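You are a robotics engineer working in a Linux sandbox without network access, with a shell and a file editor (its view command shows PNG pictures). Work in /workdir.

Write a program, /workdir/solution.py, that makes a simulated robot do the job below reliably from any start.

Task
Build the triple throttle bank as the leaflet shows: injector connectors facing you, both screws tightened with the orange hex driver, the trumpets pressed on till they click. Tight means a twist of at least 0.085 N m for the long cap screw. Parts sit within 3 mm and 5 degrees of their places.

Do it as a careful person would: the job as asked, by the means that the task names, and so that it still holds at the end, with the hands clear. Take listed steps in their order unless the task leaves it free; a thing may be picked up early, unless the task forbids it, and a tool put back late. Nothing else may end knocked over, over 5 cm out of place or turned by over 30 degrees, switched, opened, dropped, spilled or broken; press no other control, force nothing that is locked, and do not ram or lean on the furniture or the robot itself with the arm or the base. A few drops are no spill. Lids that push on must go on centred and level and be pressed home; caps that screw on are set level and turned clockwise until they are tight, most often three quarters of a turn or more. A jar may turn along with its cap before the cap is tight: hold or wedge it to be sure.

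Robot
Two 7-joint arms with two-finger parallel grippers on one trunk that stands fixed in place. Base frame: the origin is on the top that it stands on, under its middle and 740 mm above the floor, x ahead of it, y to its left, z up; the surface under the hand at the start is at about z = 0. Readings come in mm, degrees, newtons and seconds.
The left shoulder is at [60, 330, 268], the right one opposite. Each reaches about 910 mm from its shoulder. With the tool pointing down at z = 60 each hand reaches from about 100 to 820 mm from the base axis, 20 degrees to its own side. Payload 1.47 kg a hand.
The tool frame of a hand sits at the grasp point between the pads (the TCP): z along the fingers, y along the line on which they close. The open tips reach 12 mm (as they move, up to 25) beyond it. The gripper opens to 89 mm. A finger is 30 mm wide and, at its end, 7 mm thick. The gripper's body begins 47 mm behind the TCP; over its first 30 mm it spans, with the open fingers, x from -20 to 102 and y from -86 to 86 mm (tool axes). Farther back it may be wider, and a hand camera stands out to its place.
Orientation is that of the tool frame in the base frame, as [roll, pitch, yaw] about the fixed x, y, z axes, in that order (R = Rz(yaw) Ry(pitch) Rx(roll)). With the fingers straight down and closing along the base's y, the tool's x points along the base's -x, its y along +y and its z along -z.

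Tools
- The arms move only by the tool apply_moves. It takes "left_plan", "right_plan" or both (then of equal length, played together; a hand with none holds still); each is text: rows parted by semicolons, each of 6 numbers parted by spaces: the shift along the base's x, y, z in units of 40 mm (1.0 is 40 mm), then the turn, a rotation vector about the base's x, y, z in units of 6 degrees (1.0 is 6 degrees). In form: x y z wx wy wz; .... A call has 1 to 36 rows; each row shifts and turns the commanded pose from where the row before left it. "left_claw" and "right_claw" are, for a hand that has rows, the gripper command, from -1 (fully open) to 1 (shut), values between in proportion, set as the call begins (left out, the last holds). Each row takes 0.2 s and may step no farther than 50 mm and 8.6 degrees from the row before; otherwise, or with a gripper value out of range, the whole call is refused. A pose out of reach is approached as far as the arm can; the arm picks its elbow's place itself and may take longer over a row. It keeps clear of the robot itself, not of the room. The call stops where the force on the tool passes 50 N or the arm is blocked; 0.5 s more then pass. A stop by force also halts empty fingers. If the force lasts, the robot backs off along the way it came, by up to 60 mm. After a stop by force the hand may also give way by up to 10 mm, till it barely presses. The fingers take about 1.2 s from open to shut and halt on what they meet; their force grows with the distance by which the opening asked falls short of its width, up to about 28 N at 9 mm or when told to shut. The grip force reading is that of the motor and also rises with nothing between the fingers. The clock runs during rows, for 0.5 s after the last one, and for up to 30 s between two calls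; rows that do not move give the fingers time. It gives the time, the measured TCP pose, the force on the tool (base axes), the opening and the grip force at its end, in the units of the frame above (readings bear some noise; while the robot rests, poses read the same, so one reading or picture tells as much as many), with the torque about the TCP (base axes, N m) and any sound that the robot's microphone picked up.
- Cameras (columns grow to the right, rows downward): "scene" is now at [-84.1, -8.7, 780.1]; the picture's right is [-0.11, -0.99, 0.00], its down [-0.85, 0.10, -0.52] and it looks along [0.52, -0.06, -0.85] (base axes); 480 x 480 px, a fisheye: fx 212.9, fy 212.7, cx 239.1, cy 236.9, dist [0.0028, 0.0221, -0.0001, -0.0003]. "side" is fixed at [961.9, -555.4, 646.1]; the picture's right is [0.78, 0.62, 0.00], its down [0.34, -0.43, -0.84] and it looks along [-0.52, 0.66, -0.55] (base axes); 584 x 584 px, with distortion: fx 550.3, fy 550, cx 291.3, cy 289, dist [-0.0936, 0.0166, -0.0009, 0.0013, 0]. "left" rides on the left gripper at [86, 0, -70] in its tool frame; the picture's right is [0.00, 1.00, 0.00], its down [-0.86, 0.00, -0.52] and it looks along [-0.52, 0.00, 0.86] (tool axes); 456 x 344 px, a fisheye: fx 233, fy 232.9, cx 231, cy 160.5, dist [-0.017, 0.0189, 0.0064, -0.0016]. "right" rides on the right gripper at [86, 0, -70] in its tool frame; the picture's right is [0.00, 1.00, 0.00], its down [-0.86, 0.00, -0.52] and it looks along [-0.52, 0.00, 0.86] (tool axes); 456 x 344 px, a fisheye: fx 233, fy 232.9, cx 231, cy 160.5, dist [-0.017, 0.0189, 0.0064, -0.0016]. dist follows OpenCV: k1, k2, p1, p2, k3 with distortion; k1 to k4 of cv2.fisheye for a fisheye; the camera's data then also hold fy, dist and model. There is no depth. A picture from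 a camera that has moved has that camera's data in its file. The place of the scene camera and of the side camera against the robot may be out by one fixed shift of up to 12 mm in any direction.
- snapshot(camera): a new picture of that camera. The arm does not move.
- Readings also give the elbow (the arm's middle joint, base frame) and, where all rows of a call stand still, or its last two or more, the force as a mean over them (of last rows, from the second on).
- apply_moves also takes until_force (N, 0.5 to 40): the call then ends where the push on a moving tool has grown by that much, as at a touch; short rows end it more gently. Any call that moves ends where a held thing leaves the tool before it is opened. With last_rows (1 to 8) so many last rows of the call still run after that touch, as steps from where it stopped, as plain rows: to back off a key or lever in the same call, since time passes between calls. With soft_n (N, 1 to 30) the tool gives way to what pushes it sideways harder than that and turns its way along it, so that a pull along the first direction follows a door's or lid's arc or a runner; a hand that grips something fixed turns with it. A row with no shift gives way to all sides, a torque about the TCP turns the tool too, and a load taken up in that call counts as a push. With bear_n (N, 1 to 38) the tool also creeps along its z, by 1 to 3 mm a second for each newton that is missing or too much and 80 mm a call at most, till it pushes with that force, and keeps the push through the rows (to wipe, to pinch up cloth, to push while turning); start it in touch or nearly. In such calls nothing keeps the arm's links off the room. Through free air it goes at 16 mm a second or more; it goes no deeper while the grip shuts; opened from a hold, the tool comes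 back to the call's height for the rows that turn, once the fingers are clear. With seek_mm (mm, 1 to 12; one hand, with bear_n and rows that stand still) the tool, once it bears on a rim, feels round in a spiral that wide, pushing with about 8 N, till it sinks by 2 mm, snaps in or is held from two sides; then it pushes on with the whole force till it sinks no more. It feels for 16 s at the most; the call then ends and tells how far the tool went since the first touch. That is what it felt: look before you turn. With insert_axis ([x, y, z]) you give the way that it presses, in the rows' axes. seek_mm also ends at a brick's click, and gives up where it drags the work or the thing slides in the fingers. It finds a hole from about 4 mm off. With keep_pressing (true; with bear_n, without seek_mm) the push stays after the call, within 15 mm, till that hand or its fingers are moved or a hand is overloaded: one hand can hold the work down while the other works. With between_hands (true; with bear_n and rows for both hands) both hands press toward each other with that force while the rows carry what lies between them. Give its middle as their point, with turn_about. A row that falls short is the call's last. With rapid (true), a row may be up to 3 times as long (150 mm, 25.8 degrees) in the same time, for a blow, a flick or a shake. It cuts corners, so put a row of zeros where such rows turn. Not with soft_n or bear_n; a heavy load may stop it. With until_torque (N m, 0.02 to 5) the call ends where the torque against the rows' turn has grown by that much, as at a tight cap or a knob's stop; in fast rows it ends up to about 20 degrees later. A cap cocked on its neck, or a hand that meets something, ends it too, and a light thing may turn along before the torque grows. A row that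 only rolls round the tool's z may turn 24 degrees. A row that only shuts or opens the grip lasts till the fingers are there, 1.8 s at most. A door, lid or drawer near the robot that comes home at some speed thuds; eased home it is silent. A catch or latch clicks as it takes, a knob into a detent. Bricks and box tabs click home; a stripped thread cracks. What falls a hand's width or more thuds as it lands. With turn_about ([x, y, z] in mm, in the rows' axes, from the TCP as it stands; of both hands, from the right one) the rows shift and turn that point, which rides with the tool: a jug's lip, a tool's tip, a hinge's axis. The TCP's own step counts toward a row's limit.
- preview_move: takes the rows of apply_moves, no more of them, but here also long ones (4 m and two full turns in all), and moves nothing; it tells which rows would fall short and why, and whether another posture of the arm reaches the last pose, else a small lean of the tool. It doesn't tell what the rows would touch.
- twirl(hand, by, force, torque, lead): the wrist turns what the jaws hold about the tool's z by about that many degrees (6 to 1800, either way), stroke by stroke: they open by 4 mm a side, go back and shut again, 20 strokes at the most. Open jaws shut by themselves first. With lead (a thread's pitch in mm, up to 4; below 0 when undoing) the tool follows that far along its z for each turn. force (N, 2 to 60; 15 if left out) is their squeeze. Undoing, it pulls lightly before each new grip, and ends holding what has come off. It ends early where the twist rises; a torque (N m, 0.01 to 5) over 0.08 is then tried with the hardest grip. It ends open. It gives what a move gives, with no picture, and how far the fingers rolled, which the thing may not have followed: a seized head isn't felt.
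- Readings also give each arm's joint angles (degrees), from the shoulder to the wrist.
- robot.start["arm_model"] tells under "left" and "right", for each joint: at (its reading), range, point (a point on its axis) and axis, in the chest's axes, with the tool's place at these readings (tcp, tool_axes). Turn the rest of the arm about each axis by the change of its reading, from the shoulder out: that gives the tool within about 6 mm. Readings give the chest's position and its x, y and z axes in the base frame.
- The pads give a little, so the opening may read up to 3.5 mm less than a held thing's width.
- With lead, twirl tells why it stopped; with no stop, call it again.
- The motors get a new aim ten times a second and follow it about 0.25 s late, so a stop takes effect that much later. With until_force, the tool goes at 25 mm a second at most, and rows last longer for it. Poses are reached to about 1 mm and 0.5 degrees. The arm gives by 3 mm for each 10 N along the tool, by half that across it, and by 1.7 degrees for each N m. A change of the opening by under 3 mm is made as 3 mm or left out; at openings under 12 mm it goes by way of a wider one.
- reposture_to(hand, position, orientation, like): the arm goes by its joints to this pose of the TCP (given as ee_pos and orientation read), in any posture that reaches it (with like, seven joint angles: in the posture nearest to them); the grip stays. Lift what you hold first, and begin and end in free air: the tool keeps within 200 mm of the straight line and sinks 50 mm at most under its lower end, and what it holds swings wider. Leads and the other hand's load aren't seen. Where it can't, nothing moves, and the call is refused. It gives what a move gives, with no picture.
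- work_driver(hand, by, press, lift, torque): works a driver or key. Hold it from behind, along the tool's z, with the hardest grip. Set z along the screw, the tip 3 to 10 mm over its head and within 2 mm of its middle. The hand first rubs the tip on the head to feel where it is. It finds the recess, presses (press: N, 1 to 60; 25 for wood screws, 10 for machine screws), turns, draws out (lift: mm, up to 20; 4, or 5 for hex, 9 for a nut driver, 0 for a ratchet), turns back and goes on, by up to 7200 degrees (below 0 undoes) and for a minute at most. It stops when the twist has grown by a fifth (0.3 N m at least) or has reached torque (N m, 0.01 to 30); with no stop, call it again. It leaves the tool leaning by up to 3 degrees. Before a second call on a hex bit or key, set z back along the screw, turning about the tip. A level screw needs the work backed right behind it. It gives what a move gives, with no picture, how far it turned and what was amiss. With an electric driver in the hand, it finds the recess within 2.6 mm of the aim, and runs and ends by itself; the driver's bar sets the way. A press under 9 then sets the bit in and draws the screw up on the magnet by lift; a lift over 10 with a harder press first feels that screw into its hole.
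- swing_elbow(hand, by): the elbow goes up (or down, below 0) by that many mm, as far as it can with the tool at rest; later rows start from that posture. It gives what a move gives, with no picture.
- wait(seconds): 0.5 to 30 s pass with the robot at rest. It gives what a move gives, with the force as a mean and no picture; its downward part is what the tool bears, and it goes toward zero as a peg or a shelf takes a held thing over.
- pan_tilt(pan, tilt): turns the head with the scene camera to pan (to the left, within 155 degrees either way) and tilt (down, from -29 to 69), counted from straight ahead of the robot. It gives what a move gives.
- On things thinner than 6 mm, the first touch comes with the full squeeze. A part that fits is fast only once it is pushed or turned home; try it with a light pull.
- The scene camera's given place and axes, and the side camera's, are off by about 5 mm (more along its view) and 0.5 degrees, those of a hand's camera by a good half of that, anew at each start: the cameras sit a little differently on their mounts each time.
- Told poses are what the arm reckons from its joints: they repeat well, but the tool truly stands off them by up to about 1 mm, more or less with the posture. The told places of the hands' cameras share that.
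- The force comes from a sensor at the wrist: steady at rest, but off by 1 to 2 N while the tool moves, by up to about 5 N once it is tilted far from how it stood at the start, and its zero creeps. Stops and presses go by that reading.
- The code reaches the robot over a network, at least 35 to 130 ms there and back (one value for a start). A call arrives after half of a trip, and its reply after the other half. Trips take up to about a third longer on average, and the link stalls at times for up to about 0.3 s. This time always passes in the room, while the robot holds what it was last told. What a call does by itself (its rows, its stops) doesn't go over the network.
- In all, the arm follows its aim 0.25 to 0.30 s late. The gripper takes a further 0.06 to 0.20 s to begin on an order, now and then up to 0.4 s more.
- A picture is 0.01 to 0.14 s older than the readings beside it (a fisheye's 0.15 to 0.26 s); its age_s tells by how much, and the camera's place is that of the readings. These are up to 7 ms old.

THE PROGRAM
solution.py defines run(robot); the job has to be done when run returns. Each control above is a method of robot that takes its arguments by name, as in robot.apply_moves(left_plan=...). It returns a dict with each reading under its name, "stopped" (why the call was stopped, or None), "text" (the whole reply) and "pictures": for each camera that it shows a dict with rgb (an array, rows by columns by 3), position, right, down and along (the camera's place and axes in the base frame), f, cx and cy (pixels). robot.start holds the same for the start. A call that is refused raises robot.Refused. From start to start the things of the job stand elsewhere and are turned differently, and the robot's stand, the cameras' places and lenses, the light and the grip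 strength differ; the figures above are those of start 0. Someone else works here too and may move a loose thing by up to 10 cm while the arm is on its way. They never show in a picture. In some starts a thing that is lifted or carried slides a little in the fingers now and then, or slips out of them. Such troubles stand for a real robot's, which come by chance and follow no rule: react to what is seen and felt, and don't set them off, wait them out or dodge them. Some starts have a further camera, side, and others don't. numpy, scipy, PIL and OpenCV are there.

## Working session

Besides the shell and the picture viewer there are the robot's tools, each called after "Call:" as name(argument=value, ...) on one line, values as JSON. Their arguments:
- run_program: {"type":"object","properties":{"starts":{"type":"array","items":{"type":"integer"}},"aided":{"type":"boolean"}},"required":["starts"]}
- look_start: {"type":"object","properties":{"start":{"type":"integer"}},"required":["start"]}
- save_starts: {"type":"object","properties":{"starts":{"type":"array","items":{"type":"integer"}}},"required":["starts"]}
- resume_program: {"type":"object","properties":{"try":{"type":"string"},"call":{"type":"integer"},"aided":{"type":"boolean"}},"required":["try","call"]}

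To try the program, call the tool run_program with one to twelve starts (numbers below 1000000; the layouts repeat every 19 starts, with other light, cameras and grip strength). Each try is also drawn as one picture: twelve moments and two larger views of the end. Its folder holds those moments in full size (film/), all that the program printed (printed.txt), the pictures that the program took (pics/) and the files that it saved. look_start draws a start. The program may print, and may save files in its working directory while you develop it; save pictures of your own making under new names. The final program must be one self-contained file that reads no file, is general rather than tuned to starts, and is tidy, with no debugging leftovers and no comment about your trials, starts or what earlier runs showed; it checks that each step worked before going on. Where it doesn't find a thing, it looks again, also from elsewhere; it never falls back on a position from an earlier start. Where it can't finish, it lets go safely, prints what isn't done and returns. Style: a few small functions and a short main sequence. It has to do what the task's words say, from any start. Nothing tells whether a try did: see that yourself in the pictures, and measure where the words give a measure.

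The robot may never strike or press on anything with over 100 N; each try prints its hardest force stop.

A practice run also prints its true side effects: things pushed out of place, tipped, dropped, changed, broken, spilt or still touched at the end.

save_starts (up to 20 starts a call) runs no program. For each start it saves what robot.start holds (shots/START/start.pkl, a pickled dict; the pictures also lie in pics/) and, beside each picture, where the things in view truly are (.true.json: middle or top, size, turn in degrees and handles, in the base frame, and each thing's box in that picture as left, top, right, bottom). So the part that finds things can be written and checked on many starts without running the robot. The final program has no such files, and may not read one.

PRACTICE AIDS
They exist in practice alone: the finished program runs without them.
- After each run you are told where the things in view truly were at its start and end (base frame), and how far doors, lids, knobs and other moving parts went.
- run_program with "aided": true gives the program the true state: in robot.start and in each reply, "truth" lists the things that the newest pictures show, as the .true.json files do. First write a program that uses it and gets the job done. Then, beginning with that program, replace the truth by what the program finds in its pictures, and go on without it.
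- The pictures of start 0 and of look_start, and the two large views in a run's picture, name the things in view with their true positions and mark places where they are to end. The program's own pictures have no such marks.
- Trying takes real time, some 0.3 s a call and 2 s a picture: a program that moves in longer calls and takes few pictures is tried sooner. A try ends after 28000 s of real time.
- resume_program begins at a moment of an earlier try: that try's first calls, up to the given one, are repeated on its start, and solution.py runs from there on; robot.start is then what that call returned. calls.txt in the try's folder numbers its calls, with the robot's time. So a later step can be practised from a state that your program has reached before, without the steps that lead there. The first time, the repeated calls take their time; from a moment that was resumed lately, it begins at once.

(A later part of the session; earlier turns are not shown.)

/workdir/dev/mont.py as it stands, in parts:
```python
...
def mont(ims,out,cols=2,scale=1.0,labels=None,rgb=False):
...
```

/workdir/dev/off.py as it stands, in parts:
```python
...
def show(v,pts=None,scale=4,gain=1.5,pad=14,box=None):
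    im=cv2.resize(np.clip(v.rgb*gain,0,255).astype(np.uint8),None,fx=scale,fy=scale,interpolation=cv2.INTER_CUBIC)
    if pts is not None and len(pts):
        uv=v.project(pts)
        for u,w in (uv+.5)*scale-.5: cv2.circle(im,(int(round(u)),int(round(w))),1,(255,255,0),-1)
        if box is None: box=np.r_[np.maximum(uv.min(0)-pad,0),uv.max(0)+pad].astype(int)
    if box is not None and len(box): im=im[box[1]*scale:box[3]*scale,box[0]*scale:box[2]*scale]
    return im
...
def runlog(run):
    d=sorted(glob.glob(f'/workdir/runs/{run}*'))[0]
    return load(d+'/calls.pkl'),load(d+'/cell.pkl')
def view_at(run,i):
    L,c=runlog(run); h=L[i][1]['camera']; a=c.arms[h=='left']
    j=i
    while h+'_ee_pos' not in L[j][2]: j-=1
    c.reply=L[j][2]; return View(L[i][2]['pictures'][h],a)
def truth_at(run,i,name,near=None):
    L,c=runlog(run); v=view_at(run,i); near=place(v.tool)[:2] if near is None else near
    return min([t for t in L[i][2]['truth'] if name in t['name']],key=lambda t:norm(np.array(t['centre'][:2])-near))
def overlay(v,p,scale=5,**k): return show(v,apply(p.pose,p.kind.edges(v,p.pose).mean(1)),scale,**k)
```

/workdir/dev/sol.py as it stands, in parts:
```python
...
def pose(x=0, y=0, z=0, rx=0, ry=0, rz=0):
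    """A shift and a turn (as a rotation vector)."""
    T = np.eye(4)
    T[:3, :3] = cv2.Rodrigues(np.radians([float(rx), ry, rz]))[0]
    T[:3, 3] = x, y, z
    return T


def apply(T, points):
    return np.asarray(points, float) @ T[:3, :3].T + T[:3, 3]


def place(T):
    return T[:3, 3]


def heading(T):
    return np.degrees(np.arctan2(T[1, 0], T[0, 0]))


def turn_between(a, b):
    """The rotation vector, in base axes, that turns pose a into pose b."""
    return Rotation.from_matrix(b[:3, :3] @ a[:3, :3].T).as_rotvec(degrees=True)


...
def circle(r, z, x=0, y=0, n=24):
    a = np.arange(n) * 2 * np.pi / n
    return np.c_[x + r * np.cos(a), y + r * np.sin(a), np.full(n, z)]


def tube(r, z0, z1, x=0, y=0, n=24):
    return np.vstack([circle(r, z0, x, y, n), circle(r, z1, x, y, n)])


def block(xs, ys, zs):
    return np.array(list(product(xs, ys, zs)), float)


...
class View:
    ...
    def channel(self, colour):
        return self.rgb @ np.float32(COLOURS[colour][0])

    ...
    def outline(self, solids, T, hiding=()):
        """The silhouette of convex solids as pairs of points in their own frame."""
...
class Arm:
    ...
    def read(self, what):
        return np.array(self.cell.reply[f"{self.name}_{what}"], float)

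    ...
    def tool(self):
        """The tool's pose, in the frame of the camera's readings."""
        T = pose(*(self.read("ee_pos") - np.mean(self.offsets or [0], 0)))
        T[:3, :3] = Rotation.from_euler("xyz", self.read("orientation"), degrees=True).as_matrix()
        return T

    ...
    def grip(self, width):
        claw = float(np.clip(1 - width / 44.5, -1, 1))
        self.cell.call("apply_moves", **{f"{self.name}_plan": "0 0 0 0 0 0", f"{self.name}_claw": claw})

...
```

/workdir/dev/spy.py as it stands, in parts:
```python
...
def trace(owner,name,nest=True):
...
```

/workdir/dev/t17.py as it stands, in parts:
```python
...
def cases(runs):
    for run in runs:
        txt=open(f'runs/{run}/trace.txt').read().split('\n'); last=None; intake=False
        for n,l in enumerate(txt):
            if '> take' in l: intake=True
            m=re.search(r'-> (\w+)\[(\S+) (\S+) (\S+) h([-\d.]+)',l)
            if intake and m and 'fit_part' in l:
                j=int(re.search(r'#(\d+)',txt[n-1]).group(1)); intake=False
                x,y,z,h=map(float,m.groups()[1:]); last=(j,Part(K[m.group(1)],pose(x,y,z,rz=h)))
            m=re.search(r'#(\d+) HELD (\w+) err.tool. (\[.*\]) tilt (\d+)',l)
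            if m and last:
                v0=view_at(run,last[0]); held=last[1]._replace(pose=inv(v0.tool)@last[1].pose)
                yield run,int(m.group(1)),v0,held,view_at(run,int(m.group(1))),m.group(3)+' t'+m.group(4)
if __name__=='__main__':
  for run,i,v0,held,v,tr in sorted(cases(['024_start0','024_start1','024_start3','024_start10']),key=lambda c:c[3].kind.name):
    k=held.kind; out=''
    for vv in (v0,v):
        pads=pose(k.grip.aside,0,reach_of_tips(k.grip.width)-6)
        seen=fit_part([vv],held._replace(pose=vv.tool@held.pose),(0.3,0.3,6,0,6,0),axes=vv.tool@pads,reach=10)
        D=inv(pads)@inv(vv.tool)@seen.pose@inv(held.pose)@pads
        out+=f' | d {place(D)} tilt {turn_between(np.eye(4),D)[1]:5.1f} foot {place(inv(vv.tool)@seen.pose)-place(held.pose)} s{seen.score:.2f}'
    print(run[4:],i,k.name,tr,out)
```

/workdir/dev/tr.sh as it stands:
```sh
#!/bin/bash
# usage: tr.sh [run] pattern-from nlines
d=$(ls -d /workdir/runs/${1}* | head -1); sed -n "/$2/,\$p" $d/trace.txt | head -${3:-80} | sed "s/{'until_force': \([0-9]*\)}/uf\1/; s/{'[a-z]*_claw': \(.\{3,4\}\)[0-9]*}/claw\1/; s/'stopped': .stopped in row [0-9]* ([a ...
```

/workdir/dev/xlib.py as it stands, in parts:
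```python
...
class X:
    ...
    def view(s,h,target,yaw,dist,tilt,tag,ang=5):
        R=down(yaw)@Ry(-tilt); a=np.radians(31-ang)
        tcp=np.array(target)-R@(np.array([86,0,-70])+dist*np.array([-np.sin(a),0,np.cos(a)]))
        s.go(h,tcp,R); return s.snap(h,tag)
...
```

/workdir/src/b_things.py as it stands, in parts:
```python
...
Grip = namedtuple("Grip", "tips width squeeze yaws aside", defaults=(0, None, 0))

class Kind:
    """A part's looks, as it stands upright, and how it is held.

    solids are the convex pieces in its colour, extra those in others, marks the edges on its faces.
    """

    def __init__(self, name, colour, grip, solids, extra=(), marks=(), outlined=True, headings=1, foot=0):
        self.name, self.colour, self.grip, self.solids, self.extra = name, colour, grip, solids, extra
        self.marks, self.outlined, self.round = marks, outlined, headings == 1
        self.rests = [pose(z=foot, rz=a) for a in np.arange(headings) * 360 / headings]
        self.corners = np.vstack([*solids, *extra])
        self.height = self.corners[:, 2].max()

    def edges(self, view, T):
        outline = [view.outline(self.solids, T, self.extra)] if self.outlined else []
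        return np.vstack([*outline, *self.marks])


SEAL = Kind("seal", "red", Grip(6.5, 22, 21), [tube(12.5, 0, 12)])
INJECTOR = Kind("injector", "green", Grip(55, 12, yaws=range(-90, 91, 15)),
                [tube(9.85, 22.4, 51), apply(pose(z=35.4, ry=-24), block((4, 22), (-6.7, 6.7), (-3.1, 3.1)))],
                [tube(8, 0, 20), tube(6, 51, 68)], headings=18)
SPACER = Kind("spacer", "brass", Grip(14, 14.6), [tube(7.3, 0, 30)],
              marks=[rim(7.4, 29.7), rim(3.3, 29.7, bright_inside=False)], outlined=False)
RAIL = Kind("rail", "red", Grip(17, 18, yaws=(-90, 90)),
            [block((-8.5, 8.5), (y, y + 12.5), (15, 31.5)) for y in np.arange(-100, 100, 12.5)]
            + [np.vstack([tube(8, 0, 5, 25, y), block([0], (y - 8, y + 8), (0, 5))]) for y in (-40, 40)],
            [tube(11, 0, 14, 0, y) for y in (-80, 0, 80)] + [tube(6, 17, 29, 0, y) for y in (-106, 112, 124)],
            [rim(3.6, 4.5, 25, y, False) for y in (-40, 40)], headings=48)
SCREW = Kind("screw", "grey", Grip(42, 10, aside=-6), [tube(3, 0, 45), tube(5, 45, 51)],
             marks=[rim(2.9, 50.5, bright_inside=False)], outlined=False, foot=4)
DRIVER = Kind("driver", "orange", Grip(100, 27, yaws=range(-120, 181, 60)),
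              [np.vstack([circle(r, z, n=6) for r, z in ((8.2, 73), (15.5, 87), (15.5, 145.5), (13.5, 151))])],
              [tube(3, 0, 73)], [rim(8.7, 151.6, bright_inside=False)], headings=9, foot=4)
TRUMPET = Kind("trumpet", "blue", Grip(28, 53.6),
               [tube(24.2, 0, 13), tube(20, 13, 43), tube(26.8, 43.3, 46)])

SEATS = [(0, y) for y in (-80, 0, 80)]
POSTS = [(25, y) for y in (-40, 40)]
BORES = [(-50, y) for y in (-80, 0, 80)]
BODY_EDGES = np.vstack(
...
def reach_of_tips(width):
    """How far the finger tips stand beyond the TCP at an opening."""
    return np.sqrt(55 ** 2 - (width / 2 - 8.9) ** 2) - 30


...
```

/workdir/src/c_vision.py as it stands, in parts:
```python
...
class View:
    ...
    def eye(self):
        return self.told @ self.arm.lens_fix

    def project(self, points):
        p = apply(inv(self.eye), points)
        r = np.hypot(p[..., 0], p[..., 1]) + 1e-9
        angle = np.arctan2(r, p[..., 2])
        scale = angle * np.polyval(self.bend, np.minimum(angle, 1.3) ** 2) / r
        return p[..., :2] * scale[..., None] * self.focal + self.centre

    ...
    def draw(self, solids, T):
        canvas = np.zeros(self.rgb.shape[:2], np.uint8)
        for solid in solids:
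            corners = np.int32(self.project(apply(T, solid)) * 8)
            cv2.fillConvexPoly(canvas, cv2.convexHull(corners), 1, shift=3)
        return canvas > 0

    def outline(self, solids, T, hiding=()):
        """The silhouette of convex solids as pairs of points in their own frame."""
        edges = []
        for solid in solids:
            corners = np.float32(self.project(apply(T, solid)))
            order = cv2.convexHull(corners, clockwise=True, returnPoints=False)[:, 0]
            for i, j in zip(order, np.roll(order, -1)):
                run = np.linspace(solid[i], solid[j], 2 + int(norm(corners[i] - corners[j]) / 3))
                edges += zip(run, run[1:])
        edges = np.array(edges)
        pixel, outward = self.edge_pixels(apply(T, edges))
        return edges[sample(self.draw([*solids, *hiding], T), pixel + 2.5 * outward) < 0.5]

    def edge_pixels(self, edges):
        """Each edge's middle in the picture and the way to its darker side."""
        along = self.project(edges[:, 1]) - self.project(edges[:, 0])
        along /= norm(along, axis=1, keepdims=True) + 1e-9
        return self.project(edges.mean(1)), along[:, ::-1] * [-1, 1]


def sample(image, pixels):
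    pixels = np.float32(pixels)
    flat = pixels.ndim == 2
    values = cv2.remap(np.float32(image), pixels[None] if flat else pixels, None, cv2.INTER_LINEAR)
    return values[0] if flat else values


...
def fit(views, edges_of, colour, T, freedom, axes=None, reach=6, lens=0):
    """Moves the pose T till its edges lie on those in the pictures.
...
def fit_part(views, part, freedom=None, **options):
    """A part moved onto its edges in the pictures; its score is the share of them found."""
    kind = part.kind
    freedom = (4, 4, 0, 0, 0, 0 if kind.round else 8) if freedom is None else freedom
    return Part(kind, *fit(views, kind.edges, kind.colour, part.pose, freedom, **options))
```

```bash
cd /workdir && dev/tr.sh 024_start1 "fetch  injector" 60 170 | grep -v "uf8 $" | head -48
```

```text
> fetch  injector
> sight right injector[525.3 -511.0 0.0 h-21.0] s0.47
#198 232s repos r [525.3 -512.1 223.0 h-20.9] F [ 0.  -0.1  0.4] w 0.0  
#200 look TRUE injector [529.0, -513.0, 34.0] y79.0 t0
= fit_part () injector[523.3 -511.4 -0.0 h-14.0] s0.35 -> injector[522.0 -511.6 0.0 h-11.4] s0.83
< sight injector[522.0 -511.6 0.0 h-11.4] s0.83
> close_in right injector[522.0 -511.6 0.0 h-11.4] s0.83
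#201 235s r [525.4 -511.7 222.9 h-20.8] F [ 0.  -0.1  0.1] w 27.9 claw0.37 
#202 236s repos r [522.0 -512.6 123.6 h-11.5] F [ 0.  -0.1  0.2] w 27.9  
#204 look TRUE injector [529.0, -513.0, 34.0] y79.0 t0
= fit_part () injector[522.0 -511.6 0.0 h-11.4] s0.83 -> injector[522.6 -511.7 0.0 h-11.3] s0.93
#207 look TRUE injector [529.0, -513.0, 34.0] y79.0 t0
= fit_part () injector[522.6 -511.7 0.0 h-11.3] s0.93 -> injector[522.7 -511.6 0.0 h-11.3] s0.92
< close_in injector[522.7 -511.6 0.0 h-11.3] s0.92
> take right injector[522.7 -511.6 0.0 h-11.3] s0.92
#209 242s r [522.8 -512.1 79.8 h-11.5] F [ 0.1 -0.4  0. ] w 12.1 claw1.0 
#211 look TRUE injector [529.0, -513.0, 34.0] y79.0 t0
= fit_part () injector[522.7 -511.6 0.0 h-11.3] s0.92 -> injector[523.4 -512.0 -0.0 h-11.5] s0.93
#212 245s r [523.1 -512.0 89.9 h-11.5] F [ 0.  -0.1 -0.3] w 12.1  
#213 246s r [522.7 -511.3 159.4 h-11.5] F [ 0.1  0.1 -0.4] w 12.1  
< take True
< fetch right
> offer right [0.0 -80.0 35.0 h0.0] 22
#214 247s repos r [522.9 -512.1 201.0 h-11.5] F [ 0.  -0.2 -0.6] w 12.1  
#215 249s repos r [449.7 -105.3 200.2 h0.4] F [-0.2 -0.2 -0.1] w 12.1  
#216 250s repos r [450.2 -106.0 176.5 h-0.1] F [ 0.  -0.2 -0.3] w 12.1  
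#222 HELD injector err(tool) [-3.2 -0.3  5.8] tilt 5 dyaw 1 w 12.1
= fit_part () injector[450.2 -105.2 67.8 h-0.1] s0.93 -> injector[448.3 -105.2 66.3 h-0.1 t1.0] s0.93
= fit_body () [450.5 -25.3 -0.0 h0.1] -> ([450.3 -25.4 -0.0 h0.0] 0.90)
< offer [449.7 -105.6 114.8 h-0.0]
> feel_in right [449.7 -105.6 114.8 h-0.0] 22 2
#227 260s r [449.9 -105.4 139.8 h-0.1] F [0.8 0.2 2.2] w 12.1 uf6 {TOUCH}
#228 260s r [449.0 -105.7 139.9 h-0.1 t0.4] F [1.4 0.3 1.9] w 12.1  
#231 263s r [450.6 -105.9 139.1 h-0.1 t0.4] F [0.6 0.1 0.6] w 12.1 uf6 {TOUCH}
#232 264s r [450.6 -105.9 139.3 h-0.1 t0.4] F [ 0.  -0.1  2.5] w 12.1  
#234 266s r [450.7 -104.6 139.1 h-0.1 t0.3] F [1.  0.  1.6] w 12.1 uf6 {TOUCH}
#235 267s r [450.0 -105.7 139.2 h-0.1] F [0.5 0.4 1.1] w 12.1  
#239 270s r [449.6 -105.3 139.1 h-0.1 t0.3] F [ 0.7 -0.3  1.2] w 12.1 uf6 {TOUCH}
#240 271s r [449.0 -104.5 139.6 h-0.1 t0.3] F [0.8 0.1 0.9] w 12.1  
#242 273s r [449.2 -106.2 139.3 h-0.1] F [ 0.7 -0.1  0.9] w 12.1 uf6 {TOUCH}
#243 274s r [449.2 -106.1 139.3 h-0.1 t0.3] F [ 0.4 -0.4  1. ] w 12.1  
#244 275s r [449.0 -106.0 139.0 h-0.1 t0.4] F [ 0.4 -0.1  0.2] w 12.1 uf6 {TOUCH}
#245 276s r [449.0 -106.1 139.2 h-0.1] F [ 0.3 -0.2  1.7] w 12.1  
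```

```bash
cd /workdir && cat > dev/t18.py <<'E'
from t17 import *
ims=[]
for run,i,v0,held,v,tr in cases(['024_start0','024_start1','024_start10']):
    if held.kind in (INJECTOR,):
        ims.append(overlay(v0,held._replace(pose=v0.tool@held.pose),5,box=(196,135,266,240)))
    if held.kind is SCREW:
        T=v.tool@held.pose
        ims.append(show(v,apply(T,v.outline(SCREW.solids[:1],T,SCREW.solids[1:]).mean(1)),5,box=(196,135,266,240)))
mont(ims,'my/a.png',4,rgb=True)
E
cd dev && sed -i 's|runs/{run}/trace|/workdir/runs/{run}/trace|' t17.py && cd .. && PYTHONPATH=dev python3 dev/t18.py
```

```text
Traceback (most recent call last):
  File "/workdir/dev/t18.py", line 1, in <module>
    from t17 import *
  File "/workdir/dev/t17.py", line 2, in <module>
    from off import *
  File "/workdir/dev/off.py", line 3, in <module>
    from sol import *
  File "/workdir/dev/sol.py", line 8, in <module>
    import cv2
ModuleNotFoundError: No module named 'cv2'
```

View /workdir/my/a.png

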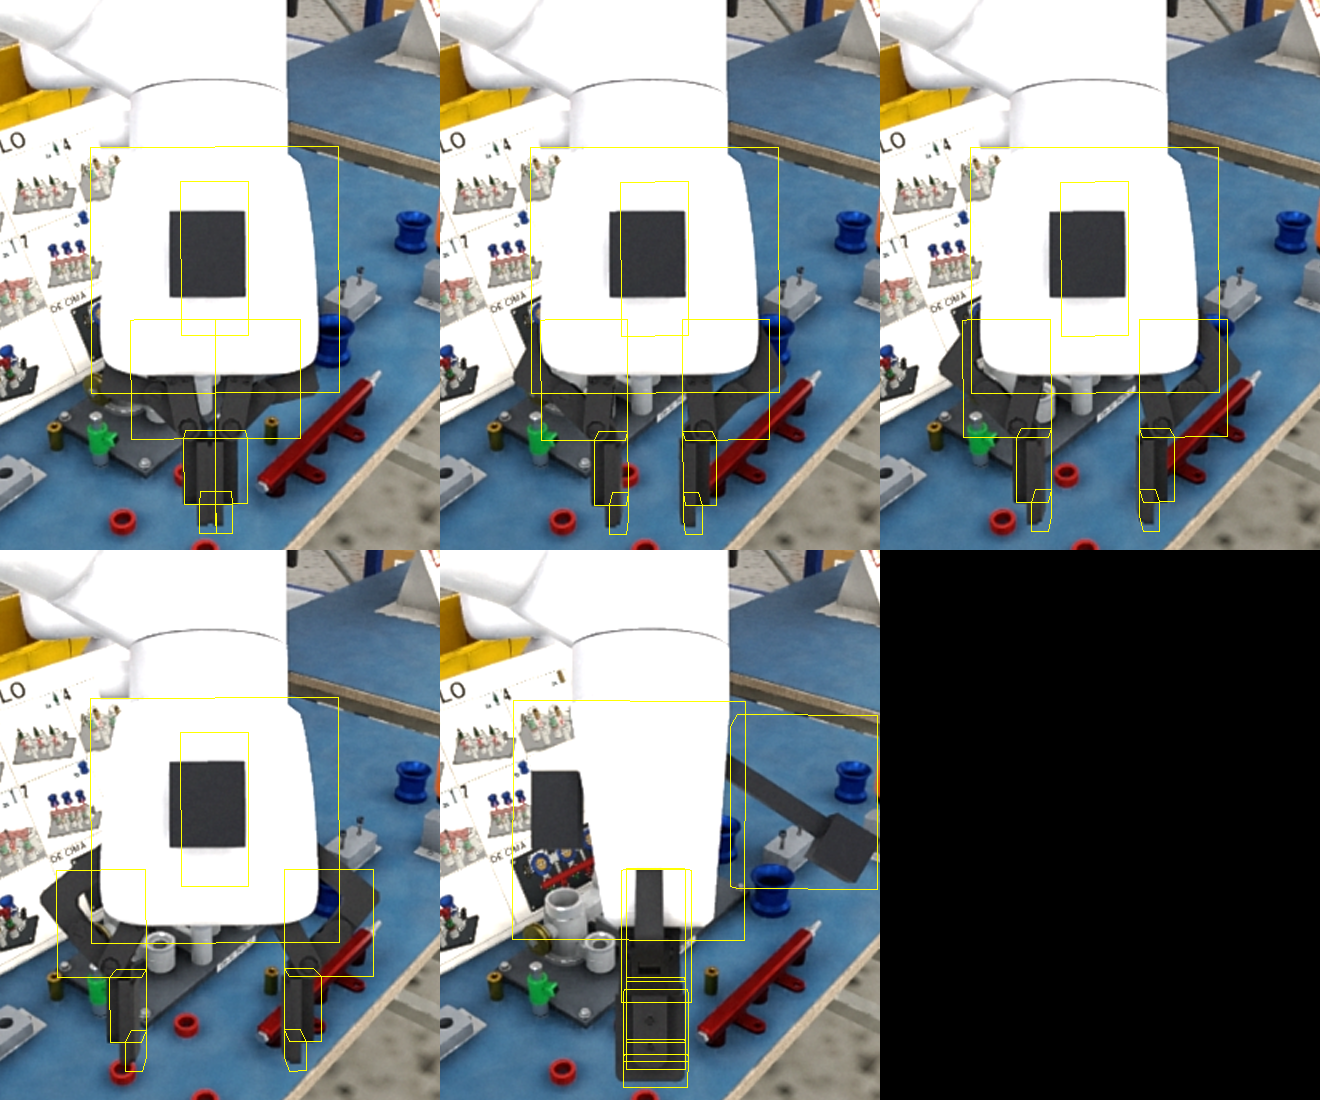

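```bash
cd /workdir && python3 dev/t18.py
```

```text
(no output)
```

View /workdir/my/a.png

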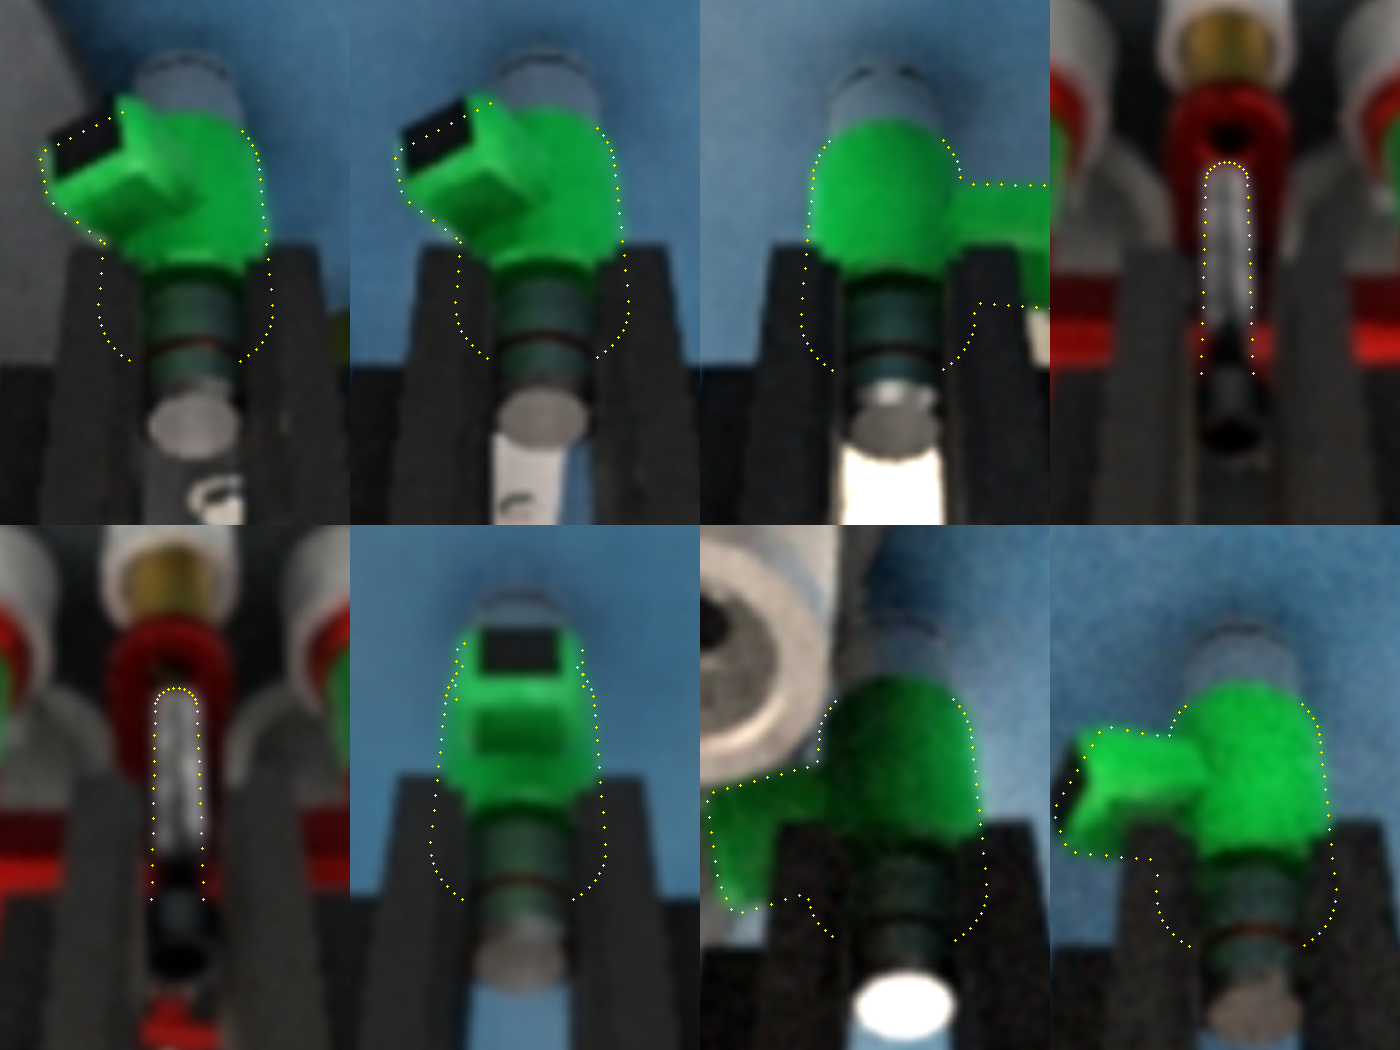

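```bash
cd /workdir && python3 - <<'E'
s=open('src/c_vision.py').read()
a=s.index('    def outline'); b=s.index('    def edge_pixels')
s=s[:a]+'''    def outline(self, solids, T, front=()):
        """The border of what shows of convex solids behind others, as pairs of points in their frame."""
        edges = []
        for solid, shows in [(s, True) for s in solids] + [(s, False) for s in front]:
            corners = np.float32(self.project(apply(T, solid)))
            order = cv2.convexHull(corners, clockwise=shows, returnPoints=False)[:, 0]
            for i, j in zip(order, np.roll(order, -1)):
                run = np.linspace(solid[i], solid[j], 2 + int(norm(corners[i] - corners[j]) / 3))
                edges += zip(run, run[1:])
        edges, shown = np.array(edges), self.draw(solids, T) & ~self.draw(front, T)
        pixel, outward = self.edge_pixels(apply(T, edges))
        return edges[sample(shown, pixel - 2 * outward) > 0.5 + sample(shown, pixel + 2.5 * outward)]

'''+s[b:]
open('src/c_vision.py','w').write(s)
s=open('src/b_things.py').read()
a=s.index('class Kind'); b=s.index('SEATS =')
s=s[:a]+'''class Kind:
    """A part's looks, as it stands upright, and how it is held.

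    solids are the convex pieces in its colour; front and back are those in other colours that show
    before and behind them; marks are the edges on its faces.
    """

    def __init__(self, name, colour, grip, solids, front=(), back=(), marks=(), headings=1, foot=0):
        self.name, self.colour, self.grip, self.marks, self.round = name, colour, grip, marks, headings == 1
        self.solids, self.front, self.pieces = solids, front, [*solids, *front, *back]
        self.rests = [pose(z=foot, rz=a) for a in np.arange(headings) * 360 / headings]
        self.corners = np.vstack(self.pieces)
        self.height = self.corners[:, 2].max()

    def edges(self, view, T):
        return np.vstack([view.outline(self.solids, T, self.front), *self.marks])

    def top_edges(self, view, T):
        return np.vstack(self.marks)


SEAL = Kind("seal", "red", Grip(6.5, 22, 21), [tube(12.5, 0, 12)])
INJECTOR = Kind("injector", "green", Grip(55, 12, yaws=(-90, -75, -60, -45, -30, 30, 45, 60, 75, 90)),
                [tube(9.85, 22.4, 51), apply(pose(z=35.4, ry=-24), block((4, 22), (-6.7, 6.7), (-3.1, 3.1)))],
                [tube(6, 54, 68)], [tube(8, 0, 20)], headings=18)
SPACER = Kind("spacer", "brass", Grip(14, 14.6), [tube(7.3, 0, 30)],
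              marks=[rim(7.4, 29.7), rim(3.3, 29.7, bright_inside=False)])
RAIL = Kind("rail", "red", Grip(17, 18, yaws=(-90, 90)),
            [block((-8.5, 8.5), (y, y + 12.5), (15, 31.5)) for y in np.arange(-100, 100, 12.5)]
            + [np.vstack([tube(8, 0, 5, 25, y), block([0], (y - 8, y + 8), (0, 5))]) for y in (-40, 40)], (),
            [tube(11, 0, 14, 0, y) for y in (-80, 0, 80)] + [tube(6, 17, 29, 0, y) for y in (-106, 112, 124)],
            [rim(3.6, 4.5, 25, y, False) for y in (-40, 40)], headings=48)
SCREW = Kind("screw", "grey", Grip(42, 10, aside=-6), [tube(3, 0, 28)], (), [tube(3, 28, 45), tube(5, 45, 51)],
             [rim(2.9, 50.5, bright_inside=False)], foot=4)
DRIVER = Kind("driver", "orange", Grip(100, 27, yaws=range(-120, 181, 60)),
              [np.vstack([circle(r, z, n=6) for r, z in ((8.2, 73), (15.5, 87), (15.5, 145.5), (13.5, 151))])],
              (), [tube(3, 0, 73)], [rim(8.7, 151.6, bright_inside=False)], headings=9, foot=4)
TRUMPET = Kind("trumpet", "blue", Grip(28, 53.6),
               [tube(24.2, 0, 13), tube(20, 13, 43), tube(26.8, 43.3, 46)])

'''+s[b:]
open('src/b_things.py','w').write(s)
E
cat > dev/t18.py <<'E'
from t17 import *
ims=[]
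for run,i,v0,held,v,tr in cases(['024_start0','024_start1','024_start10']):
    if held.kind in (INJECTOR,SPACER) and len(ims)<11:
        ims.append(overlay(v0,held._replace(pose=v0.tool@held.pose),5,box=(196,135,266,240)))
    if held.kind is RAIL: ims.append(overlay(v,held._replace(pose=v.tool@held.pose),1.75,box=(0,0,200,300))) if 0 else None
mont(ims,'my/a.png',4,rgb=True)
E
python3 dev/t18.py
```

```text
(no output)
```

View /workdir/my/a.png

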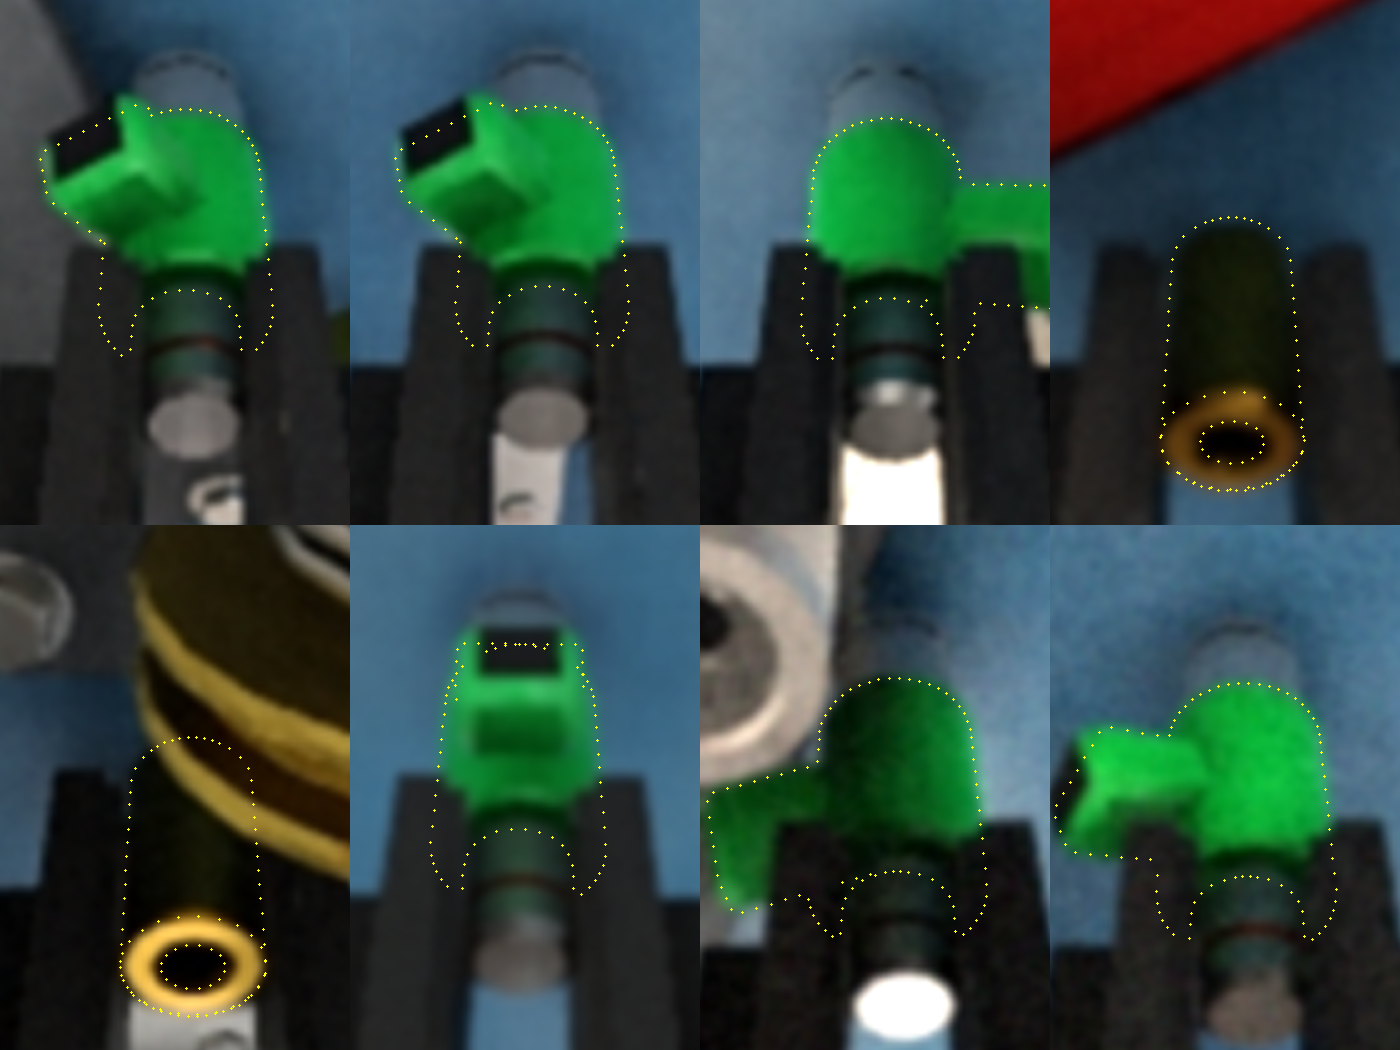

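```bash
cd /workdir && python3 - <<'E'
s=open('src/b_things.py').read()
s=s.replace("[tube(6, 54, 68)]","[tube(6, 50, 68)]")
s=s.replace('''    def top_edges(self, view, T):
        return np.vstack(self.marks)
''','''    def sure_edges(self, view, T):
        """The edges that show whatever stands behind the part."""
        return np.vstack(self.marks) if self.colour in ("brass", "grey") else self.edges(view, T)
''')
open('src/b_things.py','w').write(s)
s=open('src/c_vision.py').read()
s=s.replace("fit(views, kind.edges, kind.colour","fit(views, kind.sure_edges, kind.colour")
open('src/c_vision.py','w').write(s)
s=open('dev/t17.py').read()
a=s.index("if __name__")
s=s[:a]+'''if __name__=='__main__':
  for run,i,v0,held,v,tr in sorted(cases(['024_start0','024_start1','024_start3','024_start10']),key=lambda c:c[3].kind.name):
    k=held.kind; out=''
    p=fit_part([v0],held._replace(pose=v0.tool@held.pose),reach=4); new=inv(v0.tool)@p.pose
    out+=f'refit {place(new)-place(held.pose)} h{heading(inv(held.pose)@new):.1f} s{p.score:.2f}'
    for vv in (v,):
        pads=pose(k.grip.aside,0,reach_of_tips(k.grip.width)-6)
        T,sc=fit([vv],k.edges,k.colour,vv.tool@new,(0.3,0.3,6,0,6*(k is not SEAL),0),axes=vv.tool@pads,reach=10)
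        D=inv(pads)@inv(vv.tool)@T@inv(new)@pads
        out+=f' | d {place(D)} tilt {turn_between(np.eye(4),D)[1]:5.1f} foot {place(inv(vv.tool)@T)-place(new)} s{sc:.2f}'
    print(run[9:],i,k.name,tr,out)
'''
open('dev/t17.py','w').write(s)
E
python3 dev/t17.py
```

```text
0 560 driver [ 0.9 -0.4 -0.6] t0 refit [-0.1  0.   0. ] h-0.1 s0.95 | d [-0.   0.1  0.1] tilt   0.1 foot [0.2 0.1 0.1] s1.00
0 587 driver [ 0.7 -1.1 -1.1] t1 refit [-0.1  0.   0. ] h-0.1 s0.95 | d [-0.  -0.3  0.1] tilt  -0.5 foot [-1.  -0.3  0.1] s0.97
0 249 injector [ 0.  -0.1 -0.6] t0 refit [0.  0.3 0. ] h1.3 s0.79 | d [ 0.  -0.2  1.5] tilt  -1.8 foot [-1.9 -0.2  1.5] s0.85
0 283 injector [ 0.3 -0.4  0.3] t0 refit [ 0.1  0.3 -0. ] h1.9 s0.82 | d [ 0.  -0.1  1.4] tilt  -2.1 foot [-2.2 -0.1  1.4] s0.79
0 321 injector [-1.3 -0.3 -0.7] t0 refit [-0. -0. -0.] h0.3 s0.82 | d [-0.  -0.2 -0.3] tilt  -0.6 foot [-0.6 -0.2 -0.3] s0.80
1 222 injector [-3.2 -0.3  5.8] t5 refit [ 0.5 -0.1 -0. ] h0.1 s0.65 | d [-0.1 -0.1  2.4] tilt  -4.1 foot [-4.4 -0.1  2.4] s0.70
10 249 injector [-0.  -0.1  0.4] t0 refit [ 0.1 -0.  -0. ] h0.1 s0.71 | d [ 0.1 -0.1  0.6] tilt   0.3 foot [ 0.4 -0.1  0.6] s0.81
10 297 injector [-1.  -0.5 -0. ] t1 refit [ 0.3 -0.   0. ] h0.5 s0.82 | d [-0.   0.2 -0. ] tilt  -0.6 foot [-0.7  0.2 -0. ] s0.74
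0 444 rail [-0.1 -2.2 -0.1] t0 refit [ 0. -0.  0.] h0.0 s0.75 | d [ 1.   0.1 -2.9] tilt  -0.1 foot [ 1.   0.1 -2.9] s0.73
0 492 screw [ 2.  -0.6 -0.1] t1 refit [ 0.  -0.1  0. ] h0.0 s1.00 | d [ 0.   0.1 -0.6] tilt   0.5 foot [ 0.4  0.1 -0.6] s0.84
0 528 screw [ 1.9 -0.3  0.3] t1 refit [-0. -0. -0.] h0.0 s1.00 | d [ 0.   0.2 -0.6] tilt   0.2 foot [ 0.2  0.2 -0.6] s0.93
0 89 seal [-0.6  0.4  0.3] t0 refit [-0.   0.2  0. ] h-0.0 s0.88 | d [-0.2 -0.1  0.6] tilt   0.0 foot [-0.2 -0.1  0.6] s1.00
0 154 seal [-0.1  0.1  0.2] t0 refit [-0.   0.2  0. ] h-0.0 s0.96 | d [-0.2  0.   0.4] tilt   0.0 foot [-0.2  0.   0.4] s0.96
0 203 seal [0.7 0.1 0.3] t0 refit [-0. -0.  0.] h0.0 s0.96 | d [-0.2 -0.   0.3] tilt   0.0 foot [-0.2 -0.   0.3] s0.96
1 90 seal [ 0.5 -1.1 -0.2] t0 refit [0.1 0.8 0. ] h-0.0 s0.83 | d [-0.1  0.1  0.2] tilt   0.0 foot [-0.1  0.1  0.2] s0.82
1 135 seal [-0.5 -0.  -0. ] t0 refit [ 0.   0.3 -0. ] h0.0 s0.97 | d [-0.2  0.1  0.6] tilt   0.0 foot [-0.2  0.1  0.6] s0.93
1 185 seal [-0.2  0.1  0. ] t0 refit [-0.  -0.4  0. ] h-0.0 s0.90 | d [-0.2  0.1  0.1] tilt   0.0 foot [-0.2  0.1  0.1] s0.89
3 80 seal [-1.1  0.5  0.1] t0 refit [-0.  0.  0.] h0.0 s0.86 | d [-0.2  0.1  0.4] tilt   0.0 foot [-0.2  0.1  0.4] s0.89
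3 116 seal [-0.6 -1.5 -0. ] t0 refit [0.  0.2 0. ] h-0.0 s0.90 | d [-0.2 -0.1  0.6] tilt   0.0 foot [-0.2 -0.1  0.6] s0.86
10 83 seal [ 0.9 -2.2  0.2] t0 refit [ 0.2  0.6 -0. ] h-0.0 s0.77 | d [-0.1 -0.2  0.1] tilt   0.0 foot [-0.1 -0.2  0.1] s0.79
10 138 seal [ 0.  -0.7  0.1] t0 refit [-0.1  0.2 -0. ] h0.0 s0.93 | d [-0.2  0.  -0.3] tilt   0.0 foot [-0.2  0.  -0.3] s0.93
10 212 seal [ 0.6 -1.8  0.1] t0 refit [ 0.1  0.5 -0. ] h-0.0 s0.84 | d [-0.1 -0.   0.3] tilt   0.0 foot [-0.1 -0.   0.3] s0.84
0 357 spacer [ 0.4 -0.5 -0.4] t0 refit [-0.   0.1 -0. ] h-0.0 s0.92 | d [-0.2  0.  -0. ] tilt  -1.0 foot [-0.5  0.  -0. ] s1.00
0 393 spacer [ 1.1  0.  -0.3] t0 refit [ 0.  0. -0.] h-0.0 s0.96 | d [0.2 0.  0.2] tilt   1.3 foot [0.6 0.  0.2] s0.89
```

```bash
cd /workdir && cat > dev/t19.py <<'E'
from t17 import *
from scipy.optimize import minimize
data=[]
for run in ['024_start0','024_start1','024_start10']:
    txt=open(f'/workdir/runs/{run}/trace.txt').read().split('\n')
    for n,l in enumerate(txt):
        m=re.search(r'-> injector\[(\S+) (\S+) (\S+) h([-\d.]+)',l)
        if m and 'TRUE' in txt[n-1] and 'fit_part' in l:
            j=int(re.search(r'#(\d+)',txt[n-1]).group(1)); v=view_at(run,j); x,y,z,h=map(float,m.groups())
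            t=truth_at(run,j,'injector'); 
            if norm(place(v.eye)-[x,y,z+35])<200: data.append([v,pose(x,y,round(z/35)*35,rz=t['yaw']-90)])
print(len(data))
def model(p):
    r,z0,z1,zc,ang,L,w,t,sw,s0,s1,zs,rs=p
    C=pose(z=zc,ry=-ang)
    return [tube(r,z0,z1),apply(C,block((4,L),(-w,w),(-t,t)))],[tube(rs,zs,68),apply(C,block((L,L+.1),(-sw,sw),(s0,s1)))]
S=4
for d in data:
    v,T=d; uv=v.project(apply(T,INJECTOR.corners)); a=np.maximum(uv.min(0)-8,0).astype(int); b=(uv.max(0)+8).astype(int)
    g=v.channel('green')[a[1]:b[1],a[0]:b[0]]; loc=cv2.dilate(g,np.ones((5,5)))
    soft=np.clip(g/np.maximum(loc,0.45*g.max()),0,1)
    d+=[a,soft,v.clear[a[1]:b[1],a[0]:b[0]]]
def render(d,m,T=None):
    v,T0,a,soft,clear=d; T=T0 if T is None else T; cv=np.zeros(np.array(soft.shape)*S,np.uint8)
    for sols,val in zip(m,(255,0)):
        for s in sols: cv2.fillConvexPoly(cv,cv2.convexHull(np.int32(((v.project(apply(T,s))-a+.5)*S-.5)*16)),val,shift=4)
    return cv2.GaussianBlur(cv2.resize(cv,soft.shape[::-1],interpolation=cv2.INTER_AREA).astype(np.float32)/255,(0,0),1.1)
def cost(d,m,T=None): return (((render(d,m,T)-d[3])**2)[d[4]]).sum()
p=np.array([9.85,22.4,51,35.4,24,22,6.7,4.5,5,-4.5,3,50,6])
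for it in range(3):
    m=model(p)
    for d in data:
        x=minimize(lambda x:cost(d,m,d[1]@pose(x[0],x[1],rz=x[2]))+3*x[2]**2,np.zeros(3),method='Nelder-Mead',options=dict(initial_simplex=np.vstack([np.zeros(3),np.eye(3)*.7]),maxfev=40)).x
        d[1]=d[1]@pose(x[0],x[1])
    def tot(p): m=model(p); return sum(cost(d,m) for d in data)
    best=tot(p)
    for step in (1,1,.5,.5,.25):
        for k in range(len(p)):
            for sg in (1,-1):
                q=p.copy(); q[k]+=sg*step*(2 if k==4 else 1); c=tot(q)
                if c<best: best,p=c,q
    print(best,p.round(2).tolist(),flush=True)
m=model(p); ims=[show(d[0],apply(d[1],d[0].outline(m[0],d[1],m[1]).mean(1)),4,pad=8) for d in data[::2][:15]]
mont(ims,'/workdir/my/a.png',5,rgb=True)
E
time python3 dev/t19.py
```

```text
23
1238.157 [9.85, 22.9, 50.5, 34.9, 22.0, 23.0, 5.7, 4.25, 4.5, -6.0, 2.5, 51.25, 5.0]
1124.5972 [9.85, 22.9, 50.5, 35.15, 22.0, 23.5, 5.7, 4.25, 4.5, -4.75, 2.75, 51.0, 5.0]
1114.4019 [9.85, 22.9, 50.5, 35.15, 21.5, 23.5, 5.7, 4.25, 4.5, -6.5, 2.75, 51.0, 5.0]
real	0m4.286s
user	0m4.149s
sys	0m0.327s
```

View /workdir/my/a.png

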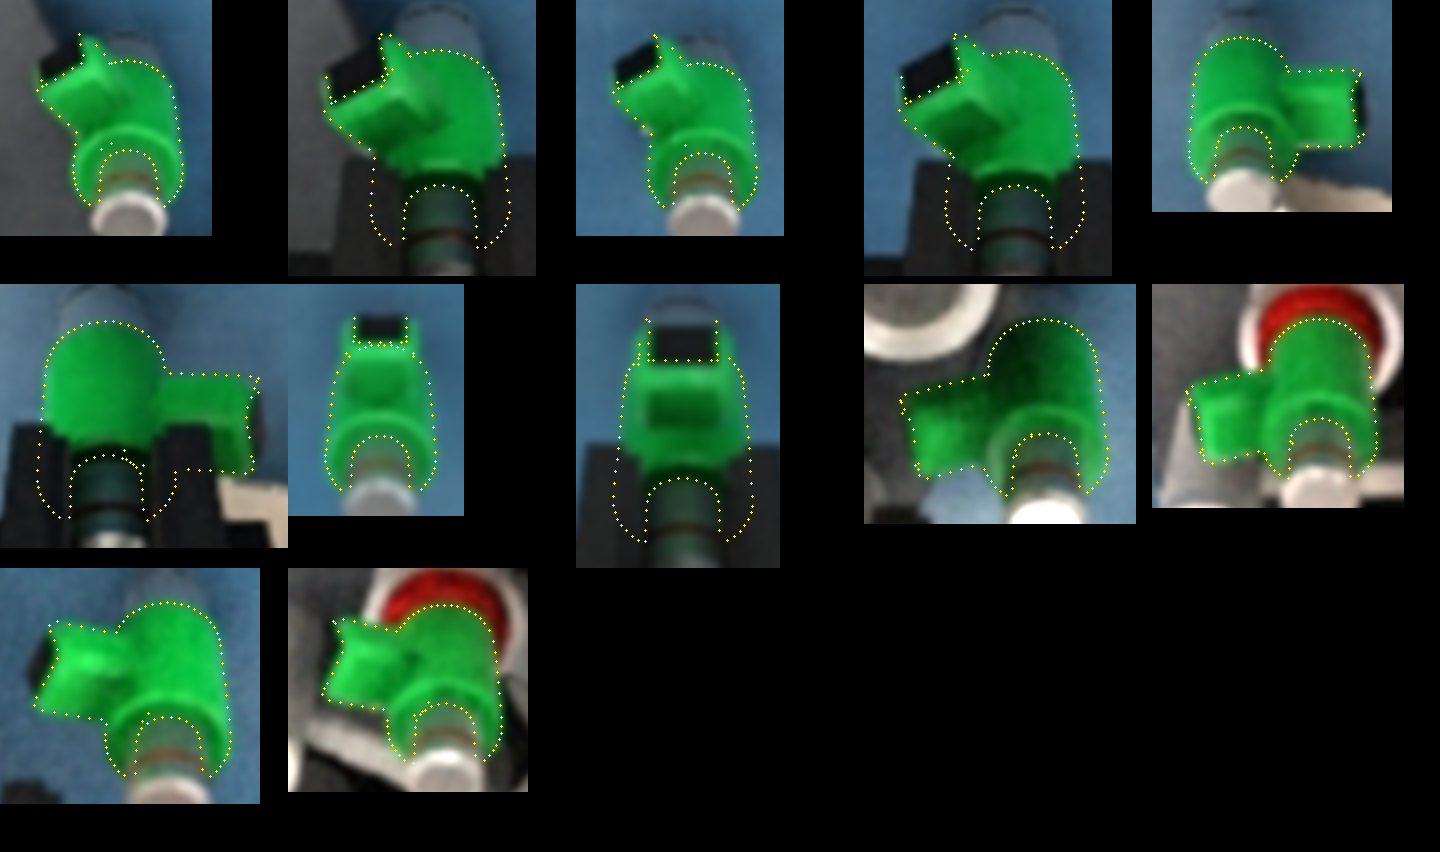

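```bash
cd /workdir && python3 - <<'E'
s=open('src/b_things.py').read()
a=s.index('INJECTOR = '); b=s.index('SPACER = ')
s=s[:a]+'''CONNECTOR = pose(z=35.15, ry=-22)
INJECTOR = Kind("injector", "green", Grip(55, 12, yaws=range(-90, 91, 15)),
                [tube(9.85, 22.7, 50.5), apply(CONNECTOR, block((4, 23.5), (-5.9, 5.9), (-4.25, 4.25)))],
                [tube(5.8, 49.5, 68), apply(CONNECTOR, block((23.5, 23.6), (-4.5, 4.5), (-5.5, 2.75)))],
                [tube(8, 0, 20)], headings=18)
'''+s[b:]
s=s.replace("block((-8.5, 8.5), (y, y + 12.5), (15, 31.5))","block((-8.8, 8.8), (y, y + 12.5), (15, 31.5))")
open('src/b_things.py','w').write(s)
E
python3 dev/t17.py | grep "injector\|rail"
```

```text
0 249 injector [ 0.  -0.1 -0.6] t0 refit [-0.3  0.4  0. ] h1.8 s0.76 | d [-0.1 -0.2  0.6] tilt   0.9 foot [ 0.8 -0.2  0.6] s0.87
0 283 injector [ 0.3 -0.4  0.3] t0 refit [ 0.1  0.3 -0. ] h2.8 s0.78 | d [-0.1  0.1  0.5] tilt  -0.1 foot [-0.3  0.1  0.5] s0.79
0 321 injector [-1.3 -0.3 -0.7] t0 refit [0.4 0.1 0. ] h-3.5 s0.89 | d [ 0.1 -0.2 -0.5] tilt  -1.4 foot [-1.4 -0.2 -0.5] s0.87
1 222 injector [-3.2 -0.3  5.8] t5 refit [-0.1 -0.   0. ] h-1.0 s0.86 | d [-0.2 -0.2  5.3] tilt  -6.0 foot [-6.5 -0.2  5. ] s0.70
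10 249 injector [-0.  -0.1  0.4] t0 refit [ 0.6  0.3 -0. ] h2.6 s0.75 | d [-0.  -0.3  0.8] tilt   0.2 foot [ 0.2 -0.3  0.8] s0.88
10 297 injector [-1.  -0.5 -0. ] t1 refit [ 0.4  0.1 -0. ] h3.9 s0.93 | d [-0.1  0.3 -0. ] tilt  -0.1 foot [-0.2  0.3 -0. ] s0.84
0 444 rail [-0.1 -2.2 -0.1] t0 refit [ 0.5 -0.1  0. ] h-0.1 s0.72 | d [ 1.   0.2 -3.4] tilt  -1.9 foot [ 0.2  0.2 -3.4] s0.79
```

```bash
cd /workdir && cat > dev/t18.py <<'E'
from t17 import *
ims=[]
for run,i,v0,held,v,tr in cases(['024_start0']):
    if held.kind is RAIL:
        for vv in (view_at(run,i-17) if 0 else v0,v): ims.append(overlay(vv,held._replace(pose=vv.tool@held.pose),3,box=(130,0,330,300)))
L,c=runlog('024_start0')
j=[k for k in range(444,470) if L[k][0]=='snapshot'][1]; v=view_at('024_start0',j)
ims.append(overlay(v,Part(RAIL,v.arm.body@pose(z=90)),3,box=(130,0,330,300)))
mont(ims,'my/a.png',3,rgb=True)
E
python3 dev/t18.py
```

```text
(no output)
```

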